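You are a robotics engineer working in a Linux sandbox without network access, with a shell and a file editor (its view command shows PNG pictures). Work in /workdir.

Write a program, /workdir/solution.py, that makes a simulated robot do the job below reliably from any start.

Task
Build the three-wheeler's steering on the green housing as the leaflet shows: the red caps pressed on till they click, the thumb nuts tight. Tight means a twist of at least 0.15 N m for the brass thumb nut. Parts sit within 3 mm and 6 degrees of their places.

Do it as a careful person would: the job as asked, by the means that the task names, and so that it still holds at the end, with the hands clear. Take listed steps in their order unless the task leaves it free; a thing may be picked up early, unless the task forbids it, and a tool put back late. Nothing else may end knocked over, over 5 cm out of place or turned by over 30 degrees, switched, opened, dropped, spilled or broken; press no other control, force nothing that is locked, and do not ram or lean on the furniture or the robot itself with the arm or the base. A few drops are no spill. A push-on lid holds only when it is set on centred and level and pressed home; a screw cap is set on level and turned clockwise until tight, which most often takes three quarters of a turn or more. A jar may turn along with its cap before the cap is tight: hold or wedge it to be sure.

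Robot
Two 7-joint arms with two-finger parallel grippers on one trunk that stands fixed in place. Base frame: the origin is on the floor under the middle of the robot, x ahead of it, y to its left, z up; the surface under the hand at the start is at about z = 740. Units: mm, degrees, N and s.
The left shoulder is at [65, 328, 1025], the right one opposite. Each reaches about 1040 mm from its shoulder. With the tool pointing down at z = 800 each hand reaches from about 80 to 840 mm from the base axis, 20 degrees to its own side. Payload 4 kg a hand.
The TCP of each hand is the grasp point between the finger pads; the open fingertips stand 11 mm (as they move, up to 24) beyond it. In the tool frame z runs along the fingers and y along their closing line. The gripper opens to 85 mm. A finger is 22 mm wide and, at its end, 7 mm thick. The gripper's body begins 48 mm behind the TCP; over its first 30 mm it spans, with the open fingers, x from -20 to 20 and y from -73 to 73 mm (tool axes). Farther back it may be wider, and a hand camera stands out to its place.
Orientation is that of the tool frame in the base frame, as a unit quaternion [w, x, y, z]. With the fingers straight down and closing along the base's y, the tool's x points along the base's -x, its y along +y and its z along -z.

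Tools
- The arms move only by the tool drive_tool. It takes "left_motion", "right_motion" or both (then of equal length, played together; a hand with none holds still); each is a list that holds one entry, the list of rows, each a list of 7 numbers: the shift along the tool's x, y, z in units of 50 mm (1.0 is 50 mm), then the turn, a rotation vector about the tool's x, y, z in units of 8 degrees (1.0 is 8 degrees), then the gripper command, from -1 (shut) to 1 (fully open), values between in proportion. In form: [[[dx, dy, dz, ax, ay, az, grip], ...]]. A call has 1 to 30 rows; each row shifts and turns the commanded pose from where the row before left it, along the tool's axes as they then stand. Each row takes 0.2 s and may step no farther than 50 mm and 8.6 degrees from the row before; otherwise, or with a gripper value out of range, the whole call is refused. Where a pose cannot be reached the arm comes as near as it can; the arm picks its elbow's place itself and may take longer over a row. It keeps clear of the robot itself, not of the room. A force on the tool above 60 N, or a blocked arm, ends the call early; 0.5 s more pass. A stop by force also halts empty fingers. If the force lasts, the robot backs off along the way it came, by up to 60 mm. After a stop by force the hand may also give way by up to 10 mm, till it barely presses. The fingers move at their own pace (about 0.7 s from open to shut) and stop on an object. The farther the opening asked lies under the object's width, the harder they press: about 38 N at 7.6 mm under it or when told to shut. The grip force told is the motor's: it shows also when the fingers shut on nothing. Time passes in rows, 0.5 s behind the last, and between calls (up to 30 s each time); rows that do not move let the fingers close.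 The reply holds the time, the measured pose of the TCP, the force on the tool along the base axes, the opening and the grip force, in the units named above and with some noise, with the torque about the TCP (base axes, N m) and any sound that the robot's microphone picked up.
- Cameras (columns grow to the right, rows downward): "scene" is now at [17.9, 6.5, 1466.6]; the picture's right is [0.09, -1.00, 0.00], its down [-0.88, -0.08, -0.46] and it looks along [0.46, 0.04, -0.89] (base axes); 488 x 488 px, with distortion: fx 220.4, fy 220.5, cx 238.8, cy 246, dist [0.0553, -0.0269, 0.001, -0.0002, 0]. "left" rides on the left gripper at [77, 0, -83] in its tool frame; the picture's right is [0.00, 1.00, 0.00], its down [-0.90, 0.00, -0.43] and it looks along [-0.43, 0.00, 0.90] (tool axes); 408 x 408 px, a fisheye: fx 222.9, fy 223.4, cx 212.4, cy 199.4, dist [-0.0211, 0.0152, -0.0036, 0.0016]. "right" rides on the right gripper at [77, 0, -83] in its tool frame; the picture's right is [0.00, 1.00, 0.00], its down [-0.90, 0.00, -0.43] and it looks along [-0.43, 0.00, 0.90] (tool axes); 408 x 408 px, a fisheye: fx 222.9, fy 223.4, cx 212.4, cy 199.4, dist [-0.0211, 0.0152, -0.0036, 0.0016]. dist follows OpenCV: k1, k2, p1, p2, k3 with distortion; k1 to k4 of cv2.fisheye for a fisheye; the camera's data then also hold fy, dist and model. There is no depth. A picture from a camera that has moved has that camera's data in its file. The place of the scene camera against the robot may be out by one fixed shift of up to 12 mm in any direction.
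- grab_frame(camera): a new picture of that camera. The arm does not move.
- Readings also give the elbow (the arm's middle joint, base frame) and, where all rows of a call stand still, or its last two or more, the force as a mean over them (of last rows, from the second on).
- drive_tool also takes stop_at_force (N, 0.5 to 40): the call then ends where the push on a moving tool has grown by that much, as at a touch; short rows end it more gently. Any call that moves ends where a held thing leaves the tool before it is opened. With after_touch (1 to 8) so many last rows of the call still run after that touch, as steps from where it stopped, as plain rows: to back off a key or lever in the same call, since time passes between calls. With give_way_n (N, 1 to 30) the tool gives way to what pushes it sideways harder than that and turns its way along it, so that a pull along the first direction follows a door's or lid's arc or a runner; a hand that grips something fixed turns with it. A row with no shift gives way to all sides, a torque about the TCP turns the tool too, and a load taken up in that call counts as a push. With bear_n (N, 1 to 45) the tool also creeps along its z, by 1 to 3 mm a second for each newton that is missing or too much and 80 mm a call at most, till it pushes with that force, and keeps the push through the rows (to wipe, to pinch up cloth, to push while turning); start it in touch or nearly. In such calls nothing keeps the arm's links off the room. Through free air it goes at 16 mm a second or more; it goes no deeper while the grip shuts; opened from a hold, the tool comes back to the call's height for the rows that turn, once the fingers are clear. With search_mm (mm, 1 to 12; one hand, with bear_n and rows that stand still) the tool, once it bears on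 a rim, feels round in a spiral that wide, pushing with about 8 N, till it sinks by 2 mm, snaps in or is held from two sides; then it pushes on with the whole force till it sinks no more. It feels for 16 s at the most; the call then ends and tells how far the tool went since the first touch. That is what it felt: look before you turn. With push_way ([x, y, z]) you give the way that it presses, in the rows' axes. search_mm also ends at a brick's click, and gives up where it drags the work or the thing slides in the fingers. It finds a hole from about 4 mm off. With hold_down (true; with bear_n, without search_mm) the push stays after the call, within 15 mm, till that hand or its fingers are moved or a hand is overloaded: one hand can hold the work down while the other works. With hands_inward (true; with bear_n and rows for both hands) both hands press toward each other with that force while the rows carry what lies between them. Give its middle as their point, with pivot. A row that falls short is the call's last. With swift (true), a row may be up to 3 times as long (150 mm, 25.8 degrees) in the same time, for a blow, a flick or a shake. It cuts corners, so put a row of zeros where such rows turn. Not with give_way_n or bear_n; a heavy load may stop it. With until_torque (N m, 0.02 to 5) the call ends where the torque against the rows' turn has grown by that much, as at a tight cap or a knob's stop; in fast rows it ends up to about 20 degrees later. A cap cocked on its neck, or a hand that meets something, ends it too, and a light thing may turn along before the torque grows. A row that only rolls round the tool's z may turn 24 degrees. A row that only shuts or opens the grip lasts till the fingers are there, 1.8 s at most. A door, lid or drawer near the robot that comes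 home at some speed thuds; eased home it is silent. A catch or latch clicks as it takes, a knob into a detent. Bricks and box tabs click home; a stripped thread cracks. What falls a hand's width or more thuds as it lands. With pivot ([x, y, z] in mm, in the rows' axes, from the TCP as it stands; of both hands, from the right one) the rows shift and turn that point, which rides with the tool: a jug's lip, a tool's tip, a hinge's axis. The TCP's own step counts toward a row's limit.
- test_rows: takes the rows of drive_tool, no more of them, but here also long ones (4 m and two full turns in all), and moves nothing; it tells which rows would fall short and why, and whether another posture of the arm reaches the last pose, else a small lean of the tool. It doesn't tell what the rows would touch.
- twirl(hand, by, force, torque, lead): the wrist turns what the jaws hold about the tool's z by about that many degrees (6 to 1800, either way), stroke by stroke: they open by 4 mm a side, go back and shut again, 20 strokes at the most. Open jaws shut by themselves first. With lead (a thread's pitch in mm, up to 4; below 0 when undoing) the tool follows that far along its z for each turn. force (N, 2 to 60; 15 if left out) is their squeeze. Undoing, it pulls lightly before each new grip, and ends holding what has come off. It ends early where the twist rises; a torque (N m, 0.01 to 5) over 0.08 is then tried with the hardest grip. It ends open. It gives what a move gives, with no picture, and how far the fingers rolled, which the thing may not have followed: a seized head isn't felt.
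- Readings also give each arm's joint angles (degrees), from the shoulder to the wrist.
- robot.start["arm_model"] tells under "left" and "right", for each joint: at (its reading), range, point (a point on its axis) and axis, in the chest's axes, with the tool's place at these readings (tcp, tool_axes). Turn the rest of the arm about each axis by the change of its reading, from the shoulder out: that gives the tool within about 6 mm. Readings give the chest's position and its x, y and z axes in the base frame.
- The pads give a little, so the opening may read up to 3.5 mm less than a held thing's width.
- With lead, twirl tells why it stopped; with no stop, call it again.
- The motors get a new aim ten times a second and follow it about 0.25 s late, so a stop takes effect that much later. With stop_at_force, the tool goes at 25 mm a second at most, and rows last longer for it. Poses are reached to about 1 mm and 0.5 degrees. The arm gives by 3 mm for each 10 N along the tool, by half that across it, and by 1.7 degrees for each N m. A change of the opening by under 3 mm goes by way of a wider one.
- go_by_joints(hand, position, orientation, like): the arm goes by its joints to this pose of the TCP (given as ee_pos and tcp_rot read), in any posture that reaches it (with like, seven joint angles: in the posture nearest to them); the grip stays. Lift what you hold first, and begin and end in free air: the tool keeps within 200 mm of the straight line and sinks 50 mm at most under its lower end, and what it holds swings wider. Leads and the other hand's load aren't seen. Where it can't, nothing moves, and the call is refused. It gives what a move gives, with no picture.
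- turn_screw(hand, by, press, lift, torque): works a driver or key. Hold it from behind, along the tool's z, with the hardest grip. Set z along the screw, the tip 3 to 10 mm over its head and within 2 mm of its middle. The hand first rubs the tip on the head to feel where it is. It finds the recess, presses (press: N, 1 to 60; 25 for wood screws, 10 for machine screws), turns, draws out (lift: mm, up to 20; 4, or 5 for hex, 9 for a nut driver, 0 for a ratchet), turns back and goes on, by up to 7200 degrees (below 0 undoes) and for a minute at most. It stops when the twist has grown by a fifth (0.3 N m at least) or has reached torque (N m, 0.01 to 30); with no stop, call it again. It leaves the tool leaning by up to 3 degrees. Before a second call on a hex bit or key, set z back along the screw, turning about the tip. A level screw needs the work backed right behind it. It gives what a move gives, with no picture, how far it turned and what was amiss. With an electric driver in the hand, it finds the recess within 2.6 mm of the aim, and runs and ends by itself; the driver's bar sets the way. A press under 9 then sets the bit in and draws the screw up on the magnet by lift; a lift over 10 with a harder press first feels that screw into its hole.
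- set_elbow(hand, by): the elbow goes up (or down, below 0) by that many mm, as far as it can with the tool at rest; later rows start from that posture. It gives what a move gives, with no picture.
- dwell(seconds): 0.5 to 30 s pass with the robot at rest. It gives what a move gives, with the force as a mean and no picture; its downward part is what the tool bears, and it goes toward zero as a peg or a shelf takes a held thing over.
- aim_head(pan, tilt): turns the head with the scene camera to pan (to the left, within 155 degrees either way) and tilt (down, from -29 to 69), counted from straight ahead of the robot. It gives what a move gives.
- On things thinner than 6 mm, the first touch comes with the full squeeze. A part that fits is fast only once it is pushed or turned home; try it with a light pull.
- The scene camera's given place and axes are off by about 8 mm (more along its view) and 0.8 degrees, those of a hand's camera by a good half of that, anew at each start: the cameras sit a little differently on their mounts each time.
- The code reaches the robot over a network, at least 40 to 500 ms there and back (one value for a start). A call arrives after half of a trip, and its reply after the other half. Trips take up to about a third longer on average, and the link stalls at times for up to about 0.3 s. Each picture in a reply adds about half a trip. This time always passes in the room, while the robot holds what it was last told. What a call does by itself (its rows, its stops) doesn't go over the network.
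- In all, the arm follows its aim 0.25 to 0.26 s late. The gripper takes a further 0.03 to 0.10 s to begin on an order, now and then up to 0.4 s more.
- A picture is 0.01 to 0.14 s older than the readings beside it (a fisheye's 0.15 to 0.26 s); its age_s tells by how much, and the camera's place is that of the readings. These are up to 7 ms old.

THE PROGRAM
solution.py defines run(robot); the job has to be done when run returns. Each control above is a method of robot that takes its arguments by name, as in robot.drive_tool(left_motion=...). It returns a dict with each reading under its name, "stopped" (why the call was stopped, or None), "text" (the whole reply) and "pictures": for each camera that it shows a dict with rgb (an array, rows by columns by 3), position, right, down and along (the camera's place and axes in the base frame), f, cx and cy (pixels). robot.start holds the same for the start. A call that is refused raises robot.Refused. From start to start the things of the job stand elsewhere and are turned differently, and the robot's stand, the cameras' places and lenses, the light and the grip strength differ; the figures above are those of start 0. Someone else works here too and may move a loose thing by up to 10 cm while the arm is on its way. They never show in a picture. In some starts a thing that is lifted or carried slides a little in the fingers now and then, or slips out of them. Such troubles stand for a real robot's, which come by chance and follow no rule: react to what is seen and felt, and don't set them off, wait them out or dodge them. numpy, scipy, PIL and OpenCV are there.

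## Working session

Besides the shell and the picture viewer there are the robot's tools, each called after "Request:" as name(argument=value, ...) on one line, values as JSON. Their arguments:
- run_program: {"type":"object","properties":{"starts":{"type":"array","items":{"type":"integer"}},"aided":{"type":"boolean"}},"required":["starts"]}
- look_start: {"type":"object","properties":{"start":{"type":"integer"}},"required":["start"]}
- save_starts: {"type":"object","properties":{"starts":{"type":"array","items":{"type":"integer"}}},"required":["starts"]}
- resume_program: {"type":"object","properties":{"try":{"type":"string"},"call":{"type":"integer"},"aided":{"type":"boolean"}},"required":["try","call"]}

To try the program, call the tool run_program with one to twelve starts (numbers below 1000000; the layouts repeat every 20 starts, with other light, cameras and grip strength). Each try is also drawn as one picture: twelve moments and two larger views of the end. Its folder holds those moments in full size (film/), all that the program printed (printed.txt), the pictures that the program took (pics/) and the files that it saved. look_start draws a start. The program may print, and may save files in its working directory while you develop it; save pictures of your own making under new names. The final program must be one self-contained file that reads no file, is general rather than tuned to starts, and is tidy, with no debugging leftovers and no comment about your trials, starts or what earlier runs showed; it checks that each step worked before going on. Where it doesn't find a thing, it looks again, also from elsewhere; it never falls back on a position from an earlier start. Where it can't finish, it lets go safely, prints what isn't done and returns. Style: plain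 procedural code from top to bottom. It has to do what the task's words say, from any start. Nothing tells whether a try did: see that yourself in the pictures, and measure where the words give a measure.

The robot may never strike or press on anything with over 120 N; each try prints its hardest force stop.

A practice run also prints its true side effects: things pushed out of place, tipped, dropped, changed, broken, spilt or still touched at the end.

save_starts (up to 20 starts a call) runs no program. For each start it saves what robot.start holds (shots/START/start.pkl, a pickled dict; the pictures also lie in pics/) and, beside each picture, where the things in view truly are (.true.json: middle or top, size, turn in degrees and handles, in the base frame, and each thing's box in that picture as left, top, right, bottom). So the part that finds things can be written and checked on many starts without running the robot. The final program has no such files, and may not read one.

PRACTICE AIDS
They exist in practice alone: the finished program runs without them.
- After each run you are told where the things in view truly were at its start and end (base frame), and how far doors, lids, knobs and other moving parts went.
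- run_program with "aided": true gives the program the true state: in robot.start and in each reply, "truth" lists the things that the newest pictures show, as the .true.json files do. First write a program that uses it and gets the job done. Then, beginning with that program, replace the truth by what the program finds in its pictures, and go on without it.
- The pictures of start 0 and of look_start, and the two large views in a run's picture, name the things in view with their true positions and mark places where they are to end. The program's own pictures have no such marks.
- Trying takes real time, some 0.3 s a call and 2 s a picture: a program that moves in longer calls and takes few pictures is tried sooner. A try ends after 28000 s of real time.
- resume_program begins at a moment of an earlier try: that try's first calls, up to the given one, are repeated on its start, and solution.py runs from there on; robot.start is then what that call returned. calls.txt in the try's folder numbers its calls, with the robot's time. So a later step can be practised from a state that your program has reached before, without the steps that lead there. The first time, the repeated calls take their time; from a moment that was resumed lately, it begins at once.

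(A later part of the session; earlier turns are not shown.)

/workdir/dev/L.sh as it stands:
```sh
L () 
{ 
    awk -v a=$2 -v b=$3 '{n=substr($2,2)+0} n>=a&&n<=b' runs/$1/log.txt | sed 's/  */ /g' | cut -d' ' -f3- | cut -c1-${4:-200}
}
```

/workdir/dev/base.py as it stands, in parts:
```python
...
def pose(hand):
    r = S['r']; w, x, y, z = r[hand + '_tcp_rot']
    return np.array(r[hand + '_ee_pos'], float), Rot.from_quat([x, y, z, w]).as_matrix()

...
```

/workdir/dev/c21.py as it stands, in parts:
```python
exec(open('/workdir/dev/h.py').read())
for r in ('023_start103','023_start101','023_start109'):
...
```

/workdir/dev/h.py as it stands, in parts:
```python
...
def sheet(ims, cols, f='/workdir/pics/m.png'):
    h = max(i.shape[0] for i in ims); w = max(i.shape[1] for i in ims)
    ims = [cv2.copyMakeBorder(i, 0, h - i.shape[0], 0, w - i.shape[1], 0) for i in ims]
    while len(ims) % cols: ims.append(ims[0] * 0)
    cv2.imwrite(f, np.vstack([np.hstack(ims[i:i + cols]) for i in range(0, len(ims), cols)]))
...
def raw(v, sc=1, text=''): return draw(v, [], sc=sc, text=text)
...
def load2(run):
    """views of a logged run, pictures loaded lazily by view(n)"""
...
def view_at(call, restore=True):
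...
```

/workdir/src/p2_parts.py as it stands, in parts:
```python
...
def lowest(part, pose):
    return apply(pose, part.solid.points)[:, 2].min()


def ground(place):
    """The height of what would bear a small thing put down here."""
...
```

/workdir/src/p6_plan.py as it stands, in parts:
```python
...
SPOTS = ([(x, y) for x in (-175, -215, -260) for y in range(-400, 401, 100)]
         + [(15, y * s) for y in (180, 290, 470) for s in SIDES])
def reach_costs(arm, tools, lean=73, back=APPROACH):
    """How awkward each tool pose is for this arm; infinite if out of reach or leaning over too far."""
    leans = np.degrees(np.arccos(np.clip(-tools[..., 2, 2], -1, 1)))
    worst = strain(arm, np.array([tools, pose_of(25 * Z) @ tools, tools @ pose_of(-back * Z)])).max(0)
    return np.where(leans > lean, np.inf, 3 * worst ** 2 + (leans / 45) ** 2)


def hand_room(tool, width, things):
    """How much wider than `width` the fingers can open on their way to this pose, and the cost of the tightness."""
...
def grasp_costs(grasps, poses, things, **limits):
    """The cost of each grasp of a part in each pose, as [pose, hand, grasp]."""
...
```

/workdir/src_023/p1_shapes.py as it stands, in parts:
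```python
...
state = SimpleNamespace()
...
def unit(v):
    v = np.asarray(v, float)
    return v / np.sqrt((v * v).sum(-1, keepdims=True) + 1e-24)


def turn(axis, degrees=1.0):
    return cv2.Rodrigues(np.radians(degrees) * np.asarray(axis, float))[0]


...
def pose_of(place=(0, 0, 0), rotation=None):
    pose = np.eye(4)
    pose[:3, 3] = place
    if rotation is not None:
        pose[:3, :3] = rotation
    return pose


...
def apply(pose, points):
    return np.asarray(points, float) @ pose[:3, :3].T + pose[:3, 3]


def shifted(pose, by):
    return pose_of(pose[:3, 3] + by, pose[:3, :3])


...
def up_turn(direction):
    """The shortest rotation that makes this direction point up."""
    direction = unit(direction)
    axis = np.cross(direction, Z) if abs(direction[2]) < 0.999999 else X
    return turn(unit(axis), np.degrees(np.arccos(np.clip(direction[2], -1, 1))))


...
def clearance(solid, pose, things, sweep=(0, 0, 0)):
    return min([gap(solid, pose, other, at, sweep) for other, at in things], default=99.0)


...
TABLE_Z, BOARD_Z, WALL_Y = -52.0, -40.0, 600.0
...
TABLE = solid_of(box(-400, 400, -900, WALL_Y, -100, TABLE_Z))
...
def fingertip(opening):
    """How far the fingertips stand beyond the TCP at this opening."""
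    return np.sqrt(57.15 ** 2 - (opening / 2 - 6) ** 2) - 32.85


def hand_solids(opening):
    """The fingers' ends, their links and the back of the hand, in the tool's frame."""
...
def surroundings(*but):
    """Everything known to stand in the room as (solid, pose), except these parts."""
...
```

```bash
cd /workdir; export OMP_NUM_THREADS=1 OPENBLAS_NUM_THREADS=1; cat > dev/f1.py <<'E'
exec(open('/workdir/dev/h.py').read())
load2('024_start72'); v=view_at(619)
p=state.parts[7]
for q in state.parts: q.fitted = [x is q for x in state.parts].index(True)<7
gs=[(i,g) for i,g in enumerate(p.grasps) if g.cost==3 or g.width==28]
for i,g in gs: 
    if abs(g.pose[0,2])>0.5: print(i,g.width,g.cost,g.pose[:3,2],g.pose[:3,0], apply(g.pose,fingertip(g.width)*Z))
rest=pose_of(rotation=up_turn(unit([1,0,-.29])))
rest=shifted(rest,-lowest(p,rest)*Z)
bare=[(TABLE,pose_of(-TABLE_Z*Z))]
for i,g in gs:
    t=rest@g.pose
    if t[2,2]<-.28: print(i,'lean',round(np.degrees(np.arccos(-t[2,2]))),hand_room(t,g.width,bare),[round(clearance(s,t,bare),1) for s in hand_solids(g.width+10)])
E
python3 dev/f1.py; sed -n '/^def fingertip/,/^def surroundings/p' src/p1_shapes.py
```

```text
14 28 1.5 [ 0.71  0.   -0.71] [-0.71  0.   -0.71] [ 7.78  0.   14.78]
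15 28 1.5 [ 0.71  0.   -0.71] [ 0.71 -0.    0.71] [ 7.78  0.   14.78]
16 28 1.9 [ 0.71  0.   -0.71] [-0.71  0.   -0.71] [ 7.78  0.   17.78]
17 28 1.9 [ 0.71  0.   -0.71] [ 0.71 -0.    0.71] [ 7.78  0.   17.78]
38 28 1.5 [-0.71  0.   -0.71] [-0.71  0.    0.71] [-7.78  0.   14.78]
39 28 1.5 [-0.71  0.   -0.71] [ 0.71  0.   -0.71] [-7.78  0.   14.78]
40 28 1.9 [-0.71  0.   -0.71] [-0.71  0.    0.71] [-7.78  0.   17.78]
41 28 1.9 [-0.71  0.   -0.71] [ 0.71  0.   -0.71] [-7.78  0.   17.78]
42 28 3 [-0.71  0.   -0.71] [-0.71  0.    0.71] [4.6 0.  9.2]
43 28 3 [-0.71  0.   -0.71] [ 0.71  0.   -0.71] [4.6 0.  9.2]
44 28 3 [ 0.71  0.   -0.71] [-0.71  0.   -0.71] [-4.6  0.   9.2]
45 28 3 [ 0.71  0.   -0.71] [ 0.71 -0.    0.71] [-4.6  0.   9.2]
46 28 3 [-1.  0. -0.] [-0.  0.  1.] [-0.8  0.  17.5]
47 28 3 [-1.  0. -0.] [ 0.  0. -1.] [-0.8  0.  17.5]
48 28 3 [ 1.  0. -0.] [-0.  0. -1.] [ 0.8  0.  17.5]
49 28 3 [ 1.  0. -0.] [ 0. -0.  1.] [ 0.8  0.  17.5]
50 28 3 [-0.97  0.    0.26] [ 0.26 -0.    0.97] [-2.8  0.  20.5]
51 28 3 [-0.97  0.    0.26] [-0.26  0.   -0.97] [-2.8  0.  20.5]
52 28 3 [0.97 0.   0.26] [ 0.26  0.   -0.97] [ 2.8  0.  20.5]
53 28 3 [0.97 0.   0.26] [-0.26  0.    0.97] [ 2.8  0.  20.5]
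54 8 3 [-0.71  0.    0.71] [ 0.71 -0.    0.71] [-1.   0.  -9.5]
55 8 3 [-0.71  0.    0.71] [-0.71  0.   -0.71] [-1.   0.  -9.5]
56 8 3 [0.71 0.   0.71] [ 0.71  0.   -0.71] [ 1.   0.  -9.5]
57 8 3 [0.71 0.   0.71] [-0.71  0.    0.71] [ 1.   0.  -9.5]
38 lean 61 (0, inf) [np.float64(-10.7), np.float64(1.2), np.float64(-40.0)]
39 lean 61 (0, inf) [np.float64(-10.7), np.float64(1.2), np.float64(-2.4)]
40 lean 61 (0, inf) [np.float64(-11.5), np.float64(0.3), np.float64(-40.8)]
41 lean 61 (0, inf) [np.float64(-11.5), np.float64(0.3), np.float64(-3.2)]
42 lean 61 (0, inf) [np.float64(2.8), np.float64(14.6), np.float64(-26.5)]
43 lean 61 (16, np.float64(0.196724219229079)) [np.float64(2.8), np.float64(14.6), np.float64(11.1)]
46 lean 16 (16, np.float64(0.20428234097637343)) [np.float64(2.3), np.float64(26.8), np.float64(67.9)]
47 lean 16 (16, np.float64(0.20428234097637343)) [np.float64(2.3), np.float64(26.8), np.float64(78.1)]
50 lean 1 (16, np.float64(0.16529220300014735)) [np.float64(2.4), np.float64(27.0), np.float64(91.2)]
51 lean 1 (16, np.float64(0.16529220300014735)) [np.float64(2.4), np.float64(27.0), np.float64(91.1)]
54 lean 29 (16, 0) [np.float64(6.5), np.float64(27.8), np.float64(66.9)]
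55 lean 29 (16, 0) [np.float64(6.5), np.float64(27.8), np.float64(48.5)]
def fingertip(opening):
    """How far the fingertips stand beyond the TCP at this opening."""
    return np.sqrt(57.15 ** 2 - (opening / 2 - 6) ** 2) - 32.85


def hand_solids(opening):
    """The fingers' ends, their links and the back of the hand, in the tool's frame."""
    key = round(opening)
    if key not in state.hand_solids:
        y, tip = key / 2, fingertip(key)
        fingers = []
        links = [np.vstack([box(-15, 15, -18, 18, -50, -48), box(-20, 20, -42, 42, -100, -80)])]
        for s in SIDES:
            fingers += [box(-11, 11, s * y, s * (y + 7), tip - 38, tip),
                        box(-7.5, 7.5, s * (y + 6), s * (y + 13), tip - 38, tip - 7.5),
                        box(-14, 14, s * (y + 1), s * (y + 14), tip - 52, tip - 37)]
            links.append(np.vstack([box(-19.5, 19.5, s * (y + 6), s * (y + 14), tip - 52, tip - 40),
                                    box(-8, 8, s * (y + 14), s * (y + 31), tip - 56, tip - 43),
                                    box(-8, 8, s * 40, s * (65 + y / 5), -80, -62),
                                    box(-19.5, 19.5, s * 8, s * 20, -85, -75)]))
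        back = [cylinder(0, 0, 42, -350, -97, 12), box(-57, -28, -20, 20, -120, -78),
                box(64, 101, -17, 17, -118, -80), box(30, 82, -46, 46, -165, -140)]
        state.hand_solids[key] = solid_of(*fingers), solid_of(*links), solid_of(*back)
    return state.hand_solids[key]


def surroundings(*but):
```

```bash
cd /workdir; cat src/p4*
```

```text
# ---------------------------------------------------------------- pictures

def ramp(value, low, high):
    return np.clip((value - low) / (high - low), 0, 1)


HUES = {"green": (105, 35, 0.25), "pink": (335, 17, 0.3), "blue": (220, 22, 0.3), "teal": (185, 22, 0.3),
        "yellow": (47, 10, 0.61), "orange": (25, 10, 0.6), "brass": (42, 11, 0.58), "red": (3, 12, 0.4)}


def colour_map(view, colour, glints=True):
    """For each pixel, from 0 to 1, how well it has this colour, or may be a glint on such a thing."""
    if colour not in view.maps:
        smooth = cv2.GaussianBlur(view.rgb, (0, 0), 0.6) * view.arm.tint.astype(np.float32) / 255
        hue, vivid, bright = cv2.split(cv2.cvtColor(smooth, cv2.COLOR_RGB2HSV))
        if colour == "black":
            shares = [ramp(bright, 0.3, 0.2) * ramp(vivid + 0.15 * (np.abs(hue - 105) < 40), 0.55, 0.4),
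                      ramp(bright, 0.52, 0.42) * ramp(vivid, 0.26, 0.16)]
        elif colour == "silver":
            shares = [ramp(bright, 0.12, 0.2) * ramp(vivid + 0.25 * bright, 0.47, 0.39),
                      0.55 * ramp(bright, 0.44, 0.34) * ramp(vivid, 0.6, 0.5) * (np.abs(hue - 30) < 25)]
        else:
            middle, spread, least = HUES[colour]
            off = np.abs((hue - middle + 180) % 360 - 180)
            tinged = ramp(off, spread + 3, spread - 3) * ramp(vivid, least - 0.06, least + 0.06)
            shares = [tinged * ramp(bright, 0.2, 0.36), tinged * ramp(bright, 0.1, 0.18)]
            if colour in ("orange", "brass"):
                shares += [ramp(bright, 0.83, 0.91) * ramp(vivid, 0.14, 0.24) * (off < 35), ramp(view.rgb[..., 1], 240, 252)]
            if colour in ("orange", "brass", "yellow"):
                shares.append(ramp(np.abs(hue - 68), 20, 16) * ramp(vivid, least - 0.26, least - 0.16))
            if colour == "orange":
                shares.append(ramp(np.abs(hue - 42), 14, 10) * ramp(vivid, 0.7, 0.8) * ramp(bright, 0.62, 0.52))
            if colour in ("orange", "red"):
                shares.append(ramp(off, spread + 3, spread) * ramp((hue + 90) % 360, 119, 116)
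                              * ramp(vivid, 0.2, 0.28) * ramp(bright, 0.35, 0.5))
        view.maps[colour] = shares[0].astype(np.float32), np.max(shares, axis=0).astype(np.float32)
    return view.maps[colour][glints]


def place_camera(view):
    """Work out where the camera was, from the hand's readings and the camera's mount."""
    back = inverse(view.arm.board)
    view.tool = back @ view.raw_tool
    view.pose = back @ pose_of(view.raw_tool[:3, 3] + view.axes @ view.arm.lens, view.axes @ view.arm.lens_turn)
    view.eye = view.pose[:3, 3]


def take_view(arm):
    picture = state.robot.grab_frame(camera=arm.name)["pictures"][arm.name]
    axes = Rotation.from_matrix(np.array([picture[k] for k in ("right", "down", "along")]).T).as_matrix()
    view = SimpleNamespace(arm=arm, rgb=np.asarray(picture["rgb"], np.float32), maps={}, axes=axes,
                           raw_tool=arm.board @ tool_pose(arm), opening=opening_of(arm),
                           focal=np.array([picture["f"], picture["fy"]]),
                           centre=np.array([picture["cx"], picture["cy"]]), dist=np.array(picture["dist"]))
    if arm.lens is None:
        arm.lens = (np.array(picture["position"]) - view.raw_tool[:3, 3]) @ axes
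    place_camera(view)
    return view


def bulge(view, off_axis):
    k1, k2, k3, k4 = view.dist
    square = off_axis ** 2
    return 1 + square * (k1 + square * (k2 + square * (k3 + square * k4)))


def project(view, points):
    local = (points - view.eye) @ view.pose[:3, :3]
    radius = np.hypot(local[..., 0], local[..., 1]) + 1e-9
    off_axis = np.minimum(np.arctan2(radius, local[..., 2]), 1.4)
    return view.centre + view.focal * local[..., :2] * (off_axis * bulge(view, off_axis) / radius)[..., None]


def rays(view, pixels):
    flat = (pixels - view.centre) / view.focal
    radius = off_axis = np.linalg.norm(flat, axis=-1, keepdims=True) + 1e-9
    for _ in range(4):
        off_axis = radius / bulge(view, off_axis)
    return np.concatenate([flat / radius * np.sin(off_axis), np.cos(off_axis)], -1) @ view.pose[:3, :3].T


def sample(image, pixels, how=cv2.INTER_LINEAR):
    return cv2.remap(image, pixels.astype(np.float32), None, how)


def in_sight(view, points, things):
    """Which points the picture shows, clear of its rim, of the hand and of these things."""
    half = view.rgb.shape[0] / 2
    seen = np.linalg.norm(project(view, points) - half, axis=1) < half - 4
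    things = things + [(solid, view.tool) for solid in hand_solids(view.opening)[:2]]
    seen[seen] = ~hidden(view.eye, points[seen], things)
    return seen


# ---------------------------------------------------------------- fitting outlines

def outline(view, solid, pose, spacing):
    """Points on the solid's outline as this camera sees it, and the outline's direction there."""
    points = apply(pose, solid.points)
    local = (points - view.eye) @ up_turn(points.mean(0) - view.eye).T
    flat = local[:, :2] / np.maximum(local[:, 2:], 1) * view.focal[0]
    hulls = [start + cv2.convexHull(flat[start:start + len(lump)].astype(np.float32), returnPoints=False)[:, 0]
             for start, lump in zip(solid.starts, solid.lumps)]
    a, b = np.concatenate(hulls), np.concatenate([piece for hull in hulls for piece in (hull[1:], hull[:1])])
    sides = flat[b] - flat[a]
    lengths = np.hypot(sides[:, 0], sides[:, 1]) + 1e-9
    ends = np.cumsum(lengths)
    along = np.arange(spacing / 2, min(ends[-1], 5000), spacing)
    k = np.searchsorted(ends, along)
    share = ((ends[k] - along) / lengths[k])[:, None]
    if len(hulls) > 1:
        spots = local[a[k]] * share + local[b[k]] * (1 - share)
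        spots = spots[:, :2] / np.maximum(spots[:, 2:], 1) * view.focal[0]
        outward = sides[:, ::-1] * [1, -1] / lengths[:, None]
        firsts = np.cumsum([0] + [len(hull) for hull in hulls[:-1]])
        outside = np.maximum.reduceat(spots @ outward.T - np.sum(flat[a] * outward, axis=1), firsts, axis=1)
        alone = (outside < 1).sum(1) < 2
        k, share = k[alone], share[alone]
    return points[a[k]] * share + points[b[k]] * (1 - share), unit(points[b[k]] - points[a[k]])


def match_edges(view, looks, pose, things, reach):
    """Seek the picture's edge across each outline point, up to `reach` pixels to either side.

    Each row holds the point (3), how its shift moves it outward in the picture (3), how far
    outward the edge lies, and whether there is one.
    """
    rows = [np.zeros((0, 8))]
    for colour, solid in looks:
        points, ways = outline(view, solid, pose, 2.0 if reach < 4 else 3.5)
        seen = in_sight(view, points, things + [(other, pose) for _, other in looks if other is not solid])
        if not seen.any():
            continue
        points, ways = points[seen], ways[seen]
        pixels = project(view, points)
        change = project(view, points[:, None] + 0.1 * np.eye(3)) * 10 - pixels[:, None] * 10
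        along = unit(np.einsum("nk,nkp->np", ways, change))
        outward = along[:, ::-1] * [1, -1]
        steps = np.arange(-reach - 3, reach + 3.1, 0.5)
        line = pixels[:, None] + outward[:, None] * steps[:, None]
        profile = sum(sample(view.rgb, line + along[:, None] * d, cv2.INTER_CUBIC) for d in (-0.5, 0.5))
        contrast = np.linalg.norm(gaussian_filter1d(profile, 1.0, axis=1, order=1), axis=2)
        own = sample(colour_map(view, colour), line)
        drop = np.maximum(own[:, 3:-9], own[:, :-12]) - np.minimum(own[:, 9:-3], own[:, 12:])
        before, here, after = contrast[:, 5:-7], contrast[:, 6:-6], contrast[:, 7:-5]
        merit = (here * drop * (drop > 0.3) * (here >= before) * (here >= after)
                 * np.exp(-0.5 * (steps[6:-6] / reach) ** 2))
        best = np.arange(len(points)), merit.argmax(1)
        fine = 0.25 * (before - after)[best] / np.minimum((before - 2 * here + after)[best], -1e-6)
        rows.append(np.c_[points, np.einsum("nkp,np->nk", change, outward),
                          steps[6:-6][best[1]] + np.clip(fine, -0.3, 0.3), merit[best] > 2])
    return np.vstack(rows)


def edge_equations(edges, centre, reach):
    """Weighted linear equations for the shift and the turn about `centre` that close the misfits."""
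    weight = edges[:, 7] / np.sqrt(1 + (edges[:, 6] / max(0.5, reach / 3)) ** 2)
    slopes = np.c_[edges[:, 3:6], np.radians(np.cross(edges[:, :3] - centre, edges[:, 3:6]))]
    return slopes * weight[:, None], edges[:, 6] * weight


def judge(views, looks, pose, things):
    """A pose with the share of its visible outline that has an edge, and the evidence in sum."""
    edges = np.vstack([match_edges(view, looks, pose, things, 2) for view in views])
    matched = np.sum(edges[:, 7] * np.exp(-0.5 * (edges[:, 6] / 0.9) ** 2))
    return SimpleNamespace(pose=pose, share=matched / max(len(edges), 12), evidence=matched - 0.4 * len(edges))


def fit(views, looks, pose, things, slack, reaches=(6, 4, 3, 2, 2), axes=np.eye(3)):
    """Move a pose until its outline lies on the pictures' edges, and judge it.

    `slack` tells how far it may well be off, along the three axes and about them.
    """
    to_board = np.kron(np.eye(2), axes) * slack
    moved = np.zeros(6)
    for reach in reaches:
        edges = np.vstack([match_edges(view, looks, pose, things, reach) for view in views])
        centre = apply(pose, looks[0][1].middles[0])
        for _ in range(3):
            slopes, misfits = edge_equations(edges, centre, reach)
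            slopes = slopes @ to_board
            step = np.linalg.solve(slopes.T @ slopes + np.eye(6), slopes.T @ misfits - moved)
            moved += step
            shift, roll = np.split(to_board @ step, 2)
            edges[:, 6] -= np.sum(edges[:, 3:6] * (shift + np.cross(np.radians(roll), edges[:, :3] - centre)), axis=1)
            pose = shifted(turned_about(pose, centre, turn(roll)), shift)
    return judge(views, looks, pose, things)


def best_fit(views, looks, guesses, things, slack, reaches):
    """Fit from many guesses in the first views, and carry on with the better ones in all views."""
    fits = sorted((fit(views[:3], looks, guess, things, slack, reaches) for guess in guesses), key=by_evidence)
    return max((fit(views, looks, found.pose, things, slack) for found in fits[-3:]), key=by_evidence)


def by_evidence(found):
    return found.evidence


# ---------------------------------------------------------------- the housing and the cameras' mounts

CAMERA_PLACE, CAMERA_WAY = np.array([77, 0, -83]), np.array([-0.43, 0, 0.903])
HOUSING_LOOKS = [("green", DECK)]
LYING = np.array([10, 10, 5, 0.01, 0.01, 20])
FREE = np.array([10, 10, 5, 15, 15, 20])


def spot_housing():
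    """Roughly where the housing is in the base frame: the head camera's largest bright green patch."""
    for pan, tilt in ((0, 52), (25, 52), (-25, 52), (0, 35)):
        state.reading = state.robot.aim_head(pan=pan, tilt=tilt)
        picture = state.robot.grab_frame(camera="scene")["pictures"]["scene"]
        red, green, blue = cv2.split(cv2.GaussianBlur(np.asarray(picture["rgb"], np.float32), (0, 0), 1))
        mask = ((green > 1.2 * red) & (green > 1.7 * blue) & (green > 30)).astype(np.uint8)
        _, _, stats, middles = cv2.connectedComponentsWithStats(mask)
        lens = np.array([[picture["f"], 0, picture["cx"]], [0, picture["fy"], picture["cy"]], [0, 0, 1]])
        for k in 1 + np.argsort(-stats[1:, cv2.CC_STAT_AREA]):
            u, v = cv2.undistortPoints(middles[k].reshape(1, 1, 2), lens, np.array(picture["dist"])).ravel()
            ray = np.array([u, v, 1]) @ [picture["right"], picture["down"], picture["along"]]
            depth = (740 - TABLE_Z - picture["position"][2]) / ray[2]
            area = stats[k, cv2.CC_STAT_AREA] * (depth / picture["f"]) ** 2 / abs(ray[2])
            if depth > 0 and 14000 < area < 34000:
                return np.array(picture["position"]) + depth * ray + 22 * X
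    return None


def camera_pose(target, away, heading, pitch):
    """The tool's pose whose camera looks at the target from this far, heading this way and pitched down."""
    rotation = turn(Z, heading) @ turn(Y, 115.5 + pitch)
    return pose_of(target - rotation @ (CAMERA_PLACE + away * CAMERA_WAY), rotation)


def look(arm, target, away, heading, pitch, past=(), others=()):
    """A view of the target, from the nearest place to the wished one that is clear and in reach.

    If it can, the camera sees past the things in `past`, and from another side than in the `others`.
    """
    things, target = surroundings(), np.array(target, float)
    changes = np.array([(dh, dp, da) for dh in range(-180, 180, 15) for dp in range(-30, 50, 8) for da in (0, 40, 90, 160)])
    poses = np.array([camera_pose(target, away + da, heading + dh, pitch + dp) for dh, dp, da in changes])
    eyes = poses[:, :3] @ [*CAMERA_PLACE, 1]
    poor = hidden(target + 2 * Z, eyes, past, 0)
    for view in others:
        poor |= unit(eyes - target) @ unit(view.eye - target) > 0.965
    for pose in poses[np.argsort(np.abs(changes) @ [1 / 2, 1, 1 / 3] + 70 * poor, kind="stable")]:
        if strain(arm, pose) < 0.8 and min(clearance(s, pose, things, 100 * Z) for s in hand_solids(85)) > 18:
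            arm.opening = 85.0
            travel(arm, pose)
            break
    return take_view(arm)


def patches(view, colour, mask=True):
    """The picture's patches of a colour, as the ray through each one's middle and its solid angle."""
    _, _, stats, middles = cv2.connectedComponentsWithStats(((colour_map(view, colour, False) > 0.5) & mask).astype(np.uint8))
    return [(ray, area / view.focal[0] ** 2) for ray, area in zip(rays(view, middles[1:]), stats[1:, cv2.CC_STAT_AREA])
            if ray[2] < -0.4 and area > 12]


def at_height(view, ray, height):
    return view.eye + ray * (height - view.eye[2]) / ray[..., 2:]


def balance_colours(arm, views):
    """Take the board's bare wood as the measure of this camera's brightness and colour cast."""
    wood = np.array([[x, y * s, BOARD_Z] for x in range(-100, 170, 20) for y in range(105, 185, 15) for s in SIDES])
    seen = [sample(view.rgb, project(view, wood)[None])[0][in_sight(view, wood, [(DECK, np.eye(4))])] for view in views]
    arm.tint = np.array([150, 125, 92]) / np.median(np.vstack(seen), axis=0)
    for view in views:
        view.maps.clear()


def adjust_mount(arm, views):
    """Fit the board's frame and the camera's true mount together to the housing's outline."""
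    things = [(FITTINGS, np.eye(4)), (BOARD, np.eye(4))]
    for reach in (14, 10, 6, 4, 3, 2, 2, 2):
        slopes, misfits = [0.2 * np.eye(10)], [np.zeros(10)]
        for view in views:
            place_camera(view)
            edges = match_edges(view, HOUSING_LOOKS, np.eye(4), things, reach)
            of_housing, misfit = edge_equations(edges, np.zeros(3), reach)
            of_camera, _ = edge_equations(edges, view.eye, reach)
            slopes.append(np.c_[of_housing[:, [0, 1, 2, 5]], -of_camera @ np.kron(np.eye(2), view.axes)])
            misfits.append(misfit)
        step = np.linalg.lstsq(np.vstack(slopes), np.hstack(misfits), rcond=None)[0]
        set_board(arm, pose_of(step[:3], turn(Z, step[3])))
        arm.lens, arm.lens_turn = arm.lens + step[4:7], turn(step[7:]) @ arm.lens_turn
    for view in views:
        place_camera(view)
    return judge(views, HOUSING_LOOKS, np.eye(4), things).share > 0.5


def calibrate(arm):
    """Take views all round the housing and over the table; none are given if the housing is not found."""
    views = [look(arm, (0, 0, 0), away, -arm.side * heading, pitch)
             for away, heading, pitch in ((240, 90, 85), (210, 90, 42), (210, 135, 65), (220, 190, 95), (230, 250, 80))]
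    balance_colours(arm, views)
    green = patches(views[0], "green")
    if not green:
        return []
    middle = at_height(views[0], max(green, key=lambda patch: patch[1])[0], 0)
    guesses = [pose_of(middle, turn(Z, yaw)) @ pose_of(10 * X) for yaw in range(-45, 46, 15)]
    set_board(arm, best_fit(views[:1], HOUSING_LOOKS, guesses, [], [20, 20, 20, 0, 0, 30], (16, 12, 5)).pose)
    if not adjust_mount(arm, views):
        return []
    views += overview(arm)
    return views if adjust_mount(arm, views) else []


def overview(arm):
    """Views that cover this arm's half of the table."""
    return [look(arm, (x, y * arm.side, TABLE_Z), 330, 180, pitch)
            for x, y, pitch in ((40, 200, 92), (230, 340, 92), (40, 420, 92), (-150, 420, 66), (-150, 170, 66))]


def wake(robot):
    state.robot, state.reading = robot, robot.start
    state.cloth, state.sounds, state.hand_solids = [], [], {}
    state.housing, state.parts = np.eye(4), leaflet_order()
    state.arms = {1: make_arm("left", 1), -1: make_arm("right", -1)}
```

```bash
cd /workdir; export OMP_NUM_THREADS=1 OPENBLAS_NUM_THREADS=1; cat > dev/f1.py <<'E'
exec(open('/workdir/dev/h.py').read())
for run in ('024_start72','024_start71','024_start66','024_start67'):
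  load2(run); v=view_at(500)
  p=state.parts[7]
  print(run,state.arms[1].board[:3,3],state.arms[1].links, state.arms[1].shoulder)
  for q in state.parts: q.fitted = [x is q for x in state.parts].index(True)<7
  rest=pose_of(rotation=up_turn(unit([1,0,-.29])))
  rest=shifted(rest,-lowest(p,rest)*Z)
  g=p.grasps[43]
  for spot in SPOTS:
    s=np.array([*spot,ground(spot)])
    for arm in state.arms.values():
        T=np.array([pose_of(s,turn(Z,y))@rest@g.pose for y in range(0,360,15)])
        c=reach_costs(arm,T)
        if np.isfinite(c).any() and spot[0]!=-260 and spot[1]%200==0: print(spot,arm.name,[(y,round(x,1)) for y,x in zip(range(0,360,15),c.tolist()) if np.isfinite(x)])
  goals = shifted(state.housing @ p.goal, p.short * Z) @ p.turns
  print(grasp_costs([p.grasps[43],p.grasps[42]], goals, surroundings(p), lean=p.lean, back=25).tolist())
E
python3 dev/f1.py | cut -c1-220 | head -30
```

```text
024_start72 [586.05 -14.23 791.66] [420.75 314.44 309.5 ] [  59.9  330.  1024.9]
(-175, 0) left [(210, 3.2), (225, 3.7), (240, 4.6)]
(-175, 0) right [(120, 4.8), (135, 3.9), (150, 3.5)]
(-215, 0) left [(210, 3.8), (225, 4.4)]
(-215, 0) right [(135, 4.6), (150, 4.1)]
[[[inf, inf], [inf, inf]], [[3.433755289288996, 3.7541918603577313], [2.9415132585086203, 4.254142105956124]]]
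024_start71 [586.08  36.03 791.88] [420.71 314.38 309.5 ] [  60.1  329.9 1024.7]
(-175, -200) left [(225, 4.7), (240, 4.7)]
(-175, 0) left [(210, 3.8), (225, 4.1)]
(-175, 0) right [(120, 4.4), (135, 3.5), (150, 3.0)]
(-215, 0) left [(195, 4.8), (210, 4.3), (225, 4.8)]
(-215, 0) right [(135, 4.1), (150, 3.5)]
[[[inf, inf], [inf, inf]], [[3.64820458959466, 4.804207103710471], [4.169523316983268, 4.169523316983268]]]
024_start66 [586.25  86.   792.04] [420.75 314.41 309.5 ] [  60.   330.1 1024.9]
(-175, -200) left [(210, 3.5), (225, 2.8), (240, 3.7)]
(-175, -200) right [(135, 4.7), (150, 4.6)]
(-175, 0) left [(210, 4.3), (225, 4.5)]
(-175, 0) right [(120, 4.0), (135, 3.0), (150, 3.2)]
(-215, -200) left [(210, 3.9), (225, 3.8), (240, 4.6)]
(-215, 0) right [(135, 3.6), (150, 3.0)]
[[[inf, inf], [inf, inf]], [[inf, inf], [inf, inf]]]
024_start67 [586.01  36.41 791.44] [420.73 314.3  309.5 ] [  59.9  329.9 1024.8]
(-175, -200) left [(225, 4.7), (240, 4.7)]
(-175, 0) left [(210, 3.8), (225, 4.1)]
(-175, 0) right [(120, 4.4), (135, 3.5), (150, 3.1)]
(-215, 0) left [(195, 4.8), (210, 4.4), (225, 4.8)]
(-215, 0) right [(135, 4.1), (150, 3.5)]
[[[inf, inf], [inf, inf]], [[3.540523235758913, 4.822516262719246], [4.125076917153831, 4.125076917153831]]]
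```

```bash
cd /workdir; export OMP_NUM_THREADS=1 OPENBLAS_NUM_THREADS=1; source dev/L.sh; L 024_start85 618 700 230 | grep -vE "elbow|tuck" | head -24; cat > dev/f2.py <<'E'
exec(open('/workdir/dev/h.py').read())
ims=[]
for run,c0 in (('024_start85',618),('024_start73',763),('024_start81',471),('024_start75',480)):
  load2(run)
  cs=[v['call'] for v in D['views'] if v['call']>c0][:4]
  for c in cs:
    v=view_at(c); im=raw(v,text=f'{run[-2:]} {c}'); ims.append(cv2.resize(im[20:340,50:370],None,fx=1.1,fy=1.1)); 
  print(run,cs,[(t['c'],t['tilt'],t['yaw']) for t in v.truth if 'rod' in t['name']])
sheet(ims,4)
E
python3 dev/f2.py
```

```text
#618 TEST: drop rod [ 3.1 71.7 98.5]
#620 TRAVEL FAILED [-52. 0.3 78.5] [ 0. -0. -1.] 103.41 50.76 [-26.5 40.6 7.5 70.6 -5.4 68. 31.9] [-31.8 41.3 -0. 79.6 0.1 57.2 -31.8]
#620 LOST
#634 housing 0.84 304.41 [-0.5 -0. 0. 0. 0. -0. ]
#634 ? rod [ 3.1 71.2 101.3] tilt 1 [-0. 0. 1.] truth [37.6 72.7 14.5] err [-34.5 -1.5 86.8] tilt 43 yaw 33.00
#634 ===== rod 0.00
#644 examined rod [ 3.1 71.2 44.7] False
#654 SEARCH: left overview [(np.float64(0.35), array([28.4, 63.8, 23. ])), (np.float64(0.24), array([ 73.9, 95.1, -25.9]))]
#664 examined rod [28.4 63.8 20.5] False
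#675 examined rod [ 73.1 92.9 -26.6] False
#686 SEARCH: right overview [(np.float64(0.2), array([ 168.7, -491.2, 5.2])), (np.float64(0.13), array([ 127.8, -486.5, -23.6])), (np.float64(0.06), array([ 54.7, -506.2, -44.8])), (np.float64(0.04), array([ 178.1, -416.2, -33.5])
#696 examined rod [ 119.9 -141.1 -27.9] False
024_start85 [626, 630, 634, 636] [(array([37.6 , 72.71, 14.53]), 43, 33.0)]
024_start73 [771, 773, 777, 779] [(array([-32.07,  67.92,  30.32]), 73, -64.0)]
024_start81 [480, 482, 484, 489] [(array([-24.5 , -20.8 ,  18.42]), 41, 86.0)]
024_start75 [488, 490, 492, 495] [(array([-50.32,  -0.75,  23.52]), 11, -90.0)]
```

View /workdir/pics/m.png

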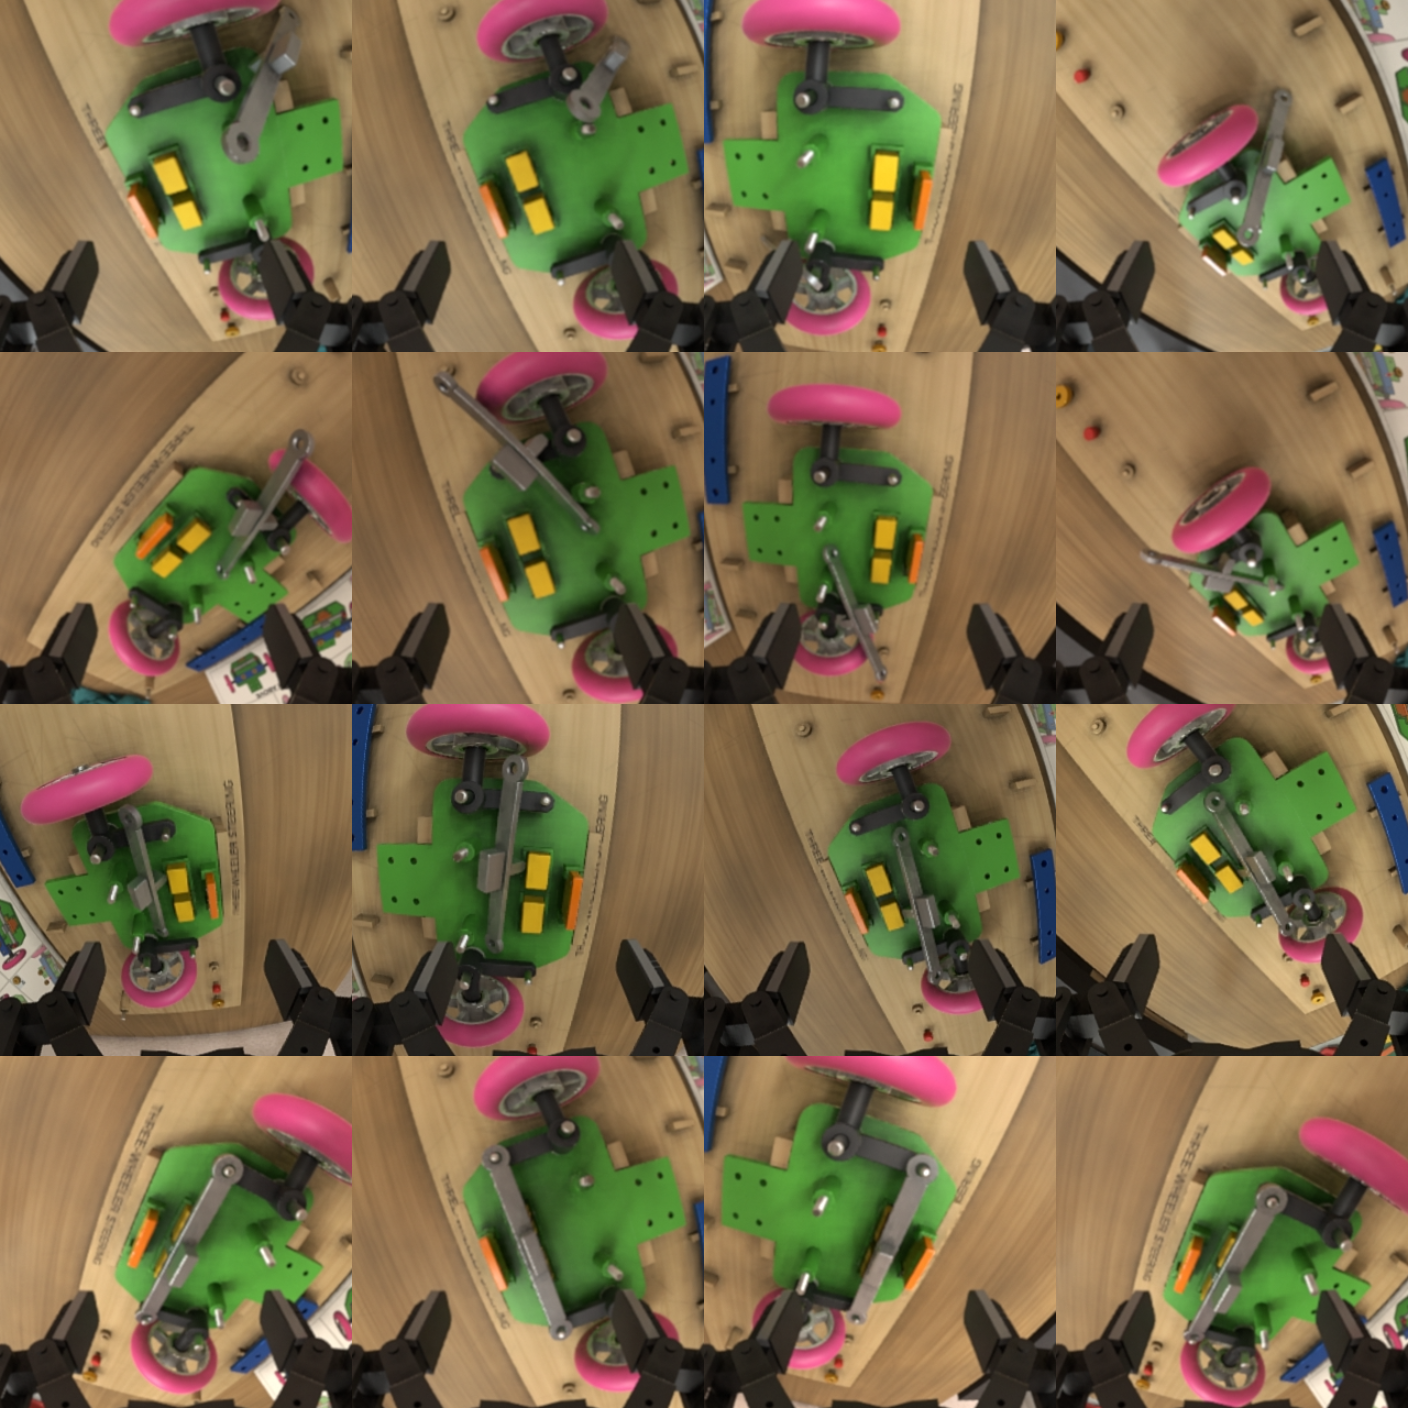

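```bash
cd /workdir; source dev/L.sh; echo 68; L 024_start68 160 260 190 | grep -vE "elbow|tuck|housing|intool|recheck" | head -32; echo 74;  L 024_start74 625 760 190 | grep -vE "elbow|tuck|intool|recheck" | head -30
```

```text
68
#163 lowered [ 0.1 -0.1 -0.3 -0.3 -0.2 0. ] [-1.1, -0.4, 1.6] True
#171 sits 0.92 54.23 [ 0.2 -0.5 0.4 -0.8 1.5 0.5]
#171 ? block [-49.8 17.9 8.4] tilt 2 [-0. -0. 1.] truth [-49.1 17.9 8.8] err [-0.7 -0. -0.4] tilt 0 yaw 90.00
#171 checkpoint 2
#171 ===== block -18.00
#182 examined block [ 65.9 -113.6 -31.3] False
#192 SEARCH: right overview [(np.float64(0.12), array([ -1.2, -97.1, -4. ])), (np.float64(0.27), array([ -74.3, -311.1, -25.6]))]
#203 examined block [ -74.3 -311.1 -25.6] False
#216 SEARCH: left overview []
#233 SEARCH: right nook_views [(np.float64(0.0), array([ -4.6, -76.9, 1.2]))]
#250 SEARCH: left nook_views []
#250 NOT FOUND
#250 ===== block -18.00
74
#628 gripped 14.90 15 [-0.4 -4.3 0.1]
#630 hold 0.00 -8.40 [0. 0. 0. 0. 0. 0.] slid 0.00 -7.20 [ 0. -0. 7. 0. 0. 0.]
#631 TEST: drop cap [-32.8 58.9 79.4]
#633 TRAVEL FAILED [-49.8 69.2 73.6] [ 0. 0. -1.] 31.93 60.97 [-32.5 42.6 5.5 72.7 -4.5 65. -40.4] [ -29.9 41.9 -0. 79.3 0. 58.8 -104.8]
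#633 LOST
#645 HOUSING: 0.06 0.07 [-1.2 -8.6 0. 0. 0. -0.3]
#645 HOUSING: 0.06 0.07 [-1.2 -8. 0. 0.2 -0. -0.4]
#645 housing 0.06 -176.25 [ 0.3 -0.7 0. 0. 0. 1.7]
#652 HOUSING: 0.15 0.15 [-0.6 7.1 0. 0. 0. 0.7]
#652 HOUSING: 0.15 0.16 [-0.5 6.9 0.3 0.1 0.1 0.8]
#652 housing 0.15 -182.80 [-0.6 6.5 0. 0. 0. 0.7]
#652 DOUBT: reflector False
#660 HOUSING: 0.06 0.06 [ 2.7 -14.2 0. 0. 0. 5.3]
#660 HOUSING: 0.06 0.06 [ 3.7 -15.2 0. -0.5 -0.2 6.6]
#660 housing 0.06 -190.10 [-0.3 2.9 0. 0. 0. 1.1]
#660 DOUBT: knuckle False
#667 HOUSING: 0.03 0.08 [ -4.3 28.7 0. 0. 0. -11.2]
#667 HOUSING: 0.03 0.08 [-2.7 27.2 -0.9 0.4 0.5 -9.6]
#667 housing 0.03 -248.70 [-1.2 2.8 0. 0. 0. 0.4]
#667 DOUBT: knuckle False
#675 HOUSING: 0.05 0.09 [0.1 6. 0. 0. 0. 1.9]
#675 HOUSING: 0.05 0.07 [-1.2 2.2 0.4 0.3 -0.5 -0.4]
#675 housing 0.05 -239.75 [-0.7 2.1 0. 0. 0. -0.1]
#675 DOUBT: rod False
#675 ? cap [-33.1 59.7 78.5] tilt 0 [ 0. -0. 1.] truth [-56.3 68.8 5.3] err [23.2 -9.2 73.2] tilt 19 yaw 67.00
#675 ===== reflector 0.00
#686 examined reflector [-78. 1.1 14.1] False
#696 SEARCH: right overview [(np.float64(0.44), array([ 2.4, 5.2, 44.2]))]
#706 examined reflector [ 2.4 5.2 44.2] False
#721 SEARCH: left overview [(np.float64(0.0), array([ 2.3, 13. , 34.3]))]
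```

```bash
cd /workdir; source dev/L.sh; L 024_start74 588 630 190 | grep -vE "elbow|tuck|hole" | head -30; L 024_start68 0 260 | grep "? block"; cat > dev/f2.py <<'E'
exec(open('/workdir/dev/h.py').read())
ims=[]
for run,cs in (('024_start74',(610,622,630,645)),('024_start68',(60,182,192,226))):
  load2(run)
  for c in cs:
    v=view_at(c); im=raw(v,text=f'{run[-2:]} {v.call}'); ims.append(im[:380,20:390]); 
sheet(ims,4)
E
python3 dev/f2.py
```

```text
#588 TEST: drop cap [-49.3 69.5 61.3]
#590 TRAVEL FAILED [-49.1 70.1 73.2] [-0. -0. -1.] 9.23 0.19 [-24.2 42.1 -9.6 78.1 7. 60.4 70.3] [-29.6 41.9 -0. 79.4 -0.4 58.5 76. ]
#590 LOST
#601 housing 0.87 267.67 [-0.2 0.9 0. 0. 0. -0.3]
#601 ? cap [-48.2 68.6 62.1] tilt 0 [-0. 0. 1.] truth [-9.4 43.7 6.3] err [-38.8 24.9 55.8] tilt 0 yaw -18.00
#601 ===== cap 68.00
#618 examined cap [-9.6 44. 5.1] True
#618 examined cap [-48.2 68.6 44.7] True
#618 ? cap [-9.5 44.1 5.7] tilt 0 [0. 0. 1.] truth [-9.4 43.7 6.3] err [-0.1 0.4 -0.6] tilt 0 yaw -18.00
#618 MOVE left 15 plain cost 0.90 stand 0 tool [ 0. 0. -1.] rest None
#620 recheck 0.76 6.53 [ 0.1 -0.1 0. ]
#628 gripped 14.90 15 [-0.4 -4.3 0.1]
#630 hold 0.00 -8.40 [0. 0. 0. 0. 0. 0.] slid 0.00 -7.20 [ 0. -0. 7. 0. 0. 0.]
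#630 intool cap [ 0.1 -0.5 20. ] err [-0.1 0.5 0.6] tilt 0 2
#49 ? block [138.1 360. -32.2] tilt 0 [-0. 0. 1.] truth [139.1 359.3 -31.2] err [-1. 0.7 -1. ] tilt 0 yaw 115.00
#49 ? block [ 65.9 -113.6 -31.3] tilt 0 [-0. -0. 1.] truth [ 67.1 -114.1 -31.9] err [-1.2 0.6 0.6] tilt 0 yaw -16.00
#146 ? block [138.8 359.6 -32. ] tilt 0 [-0. -0. 1.] truth [139.1 359.3 -31.2] err [-0.2 0.3 -0.8] tilt 0 yaw 115.00
#171 ? block [-49.8 17.9 8.4] tilt 2 [-0. -0. 1.] truth [-49.1 17.9 8.8] err [-0.7 -0. -0.4] tilt 0 yaw 90.00
```

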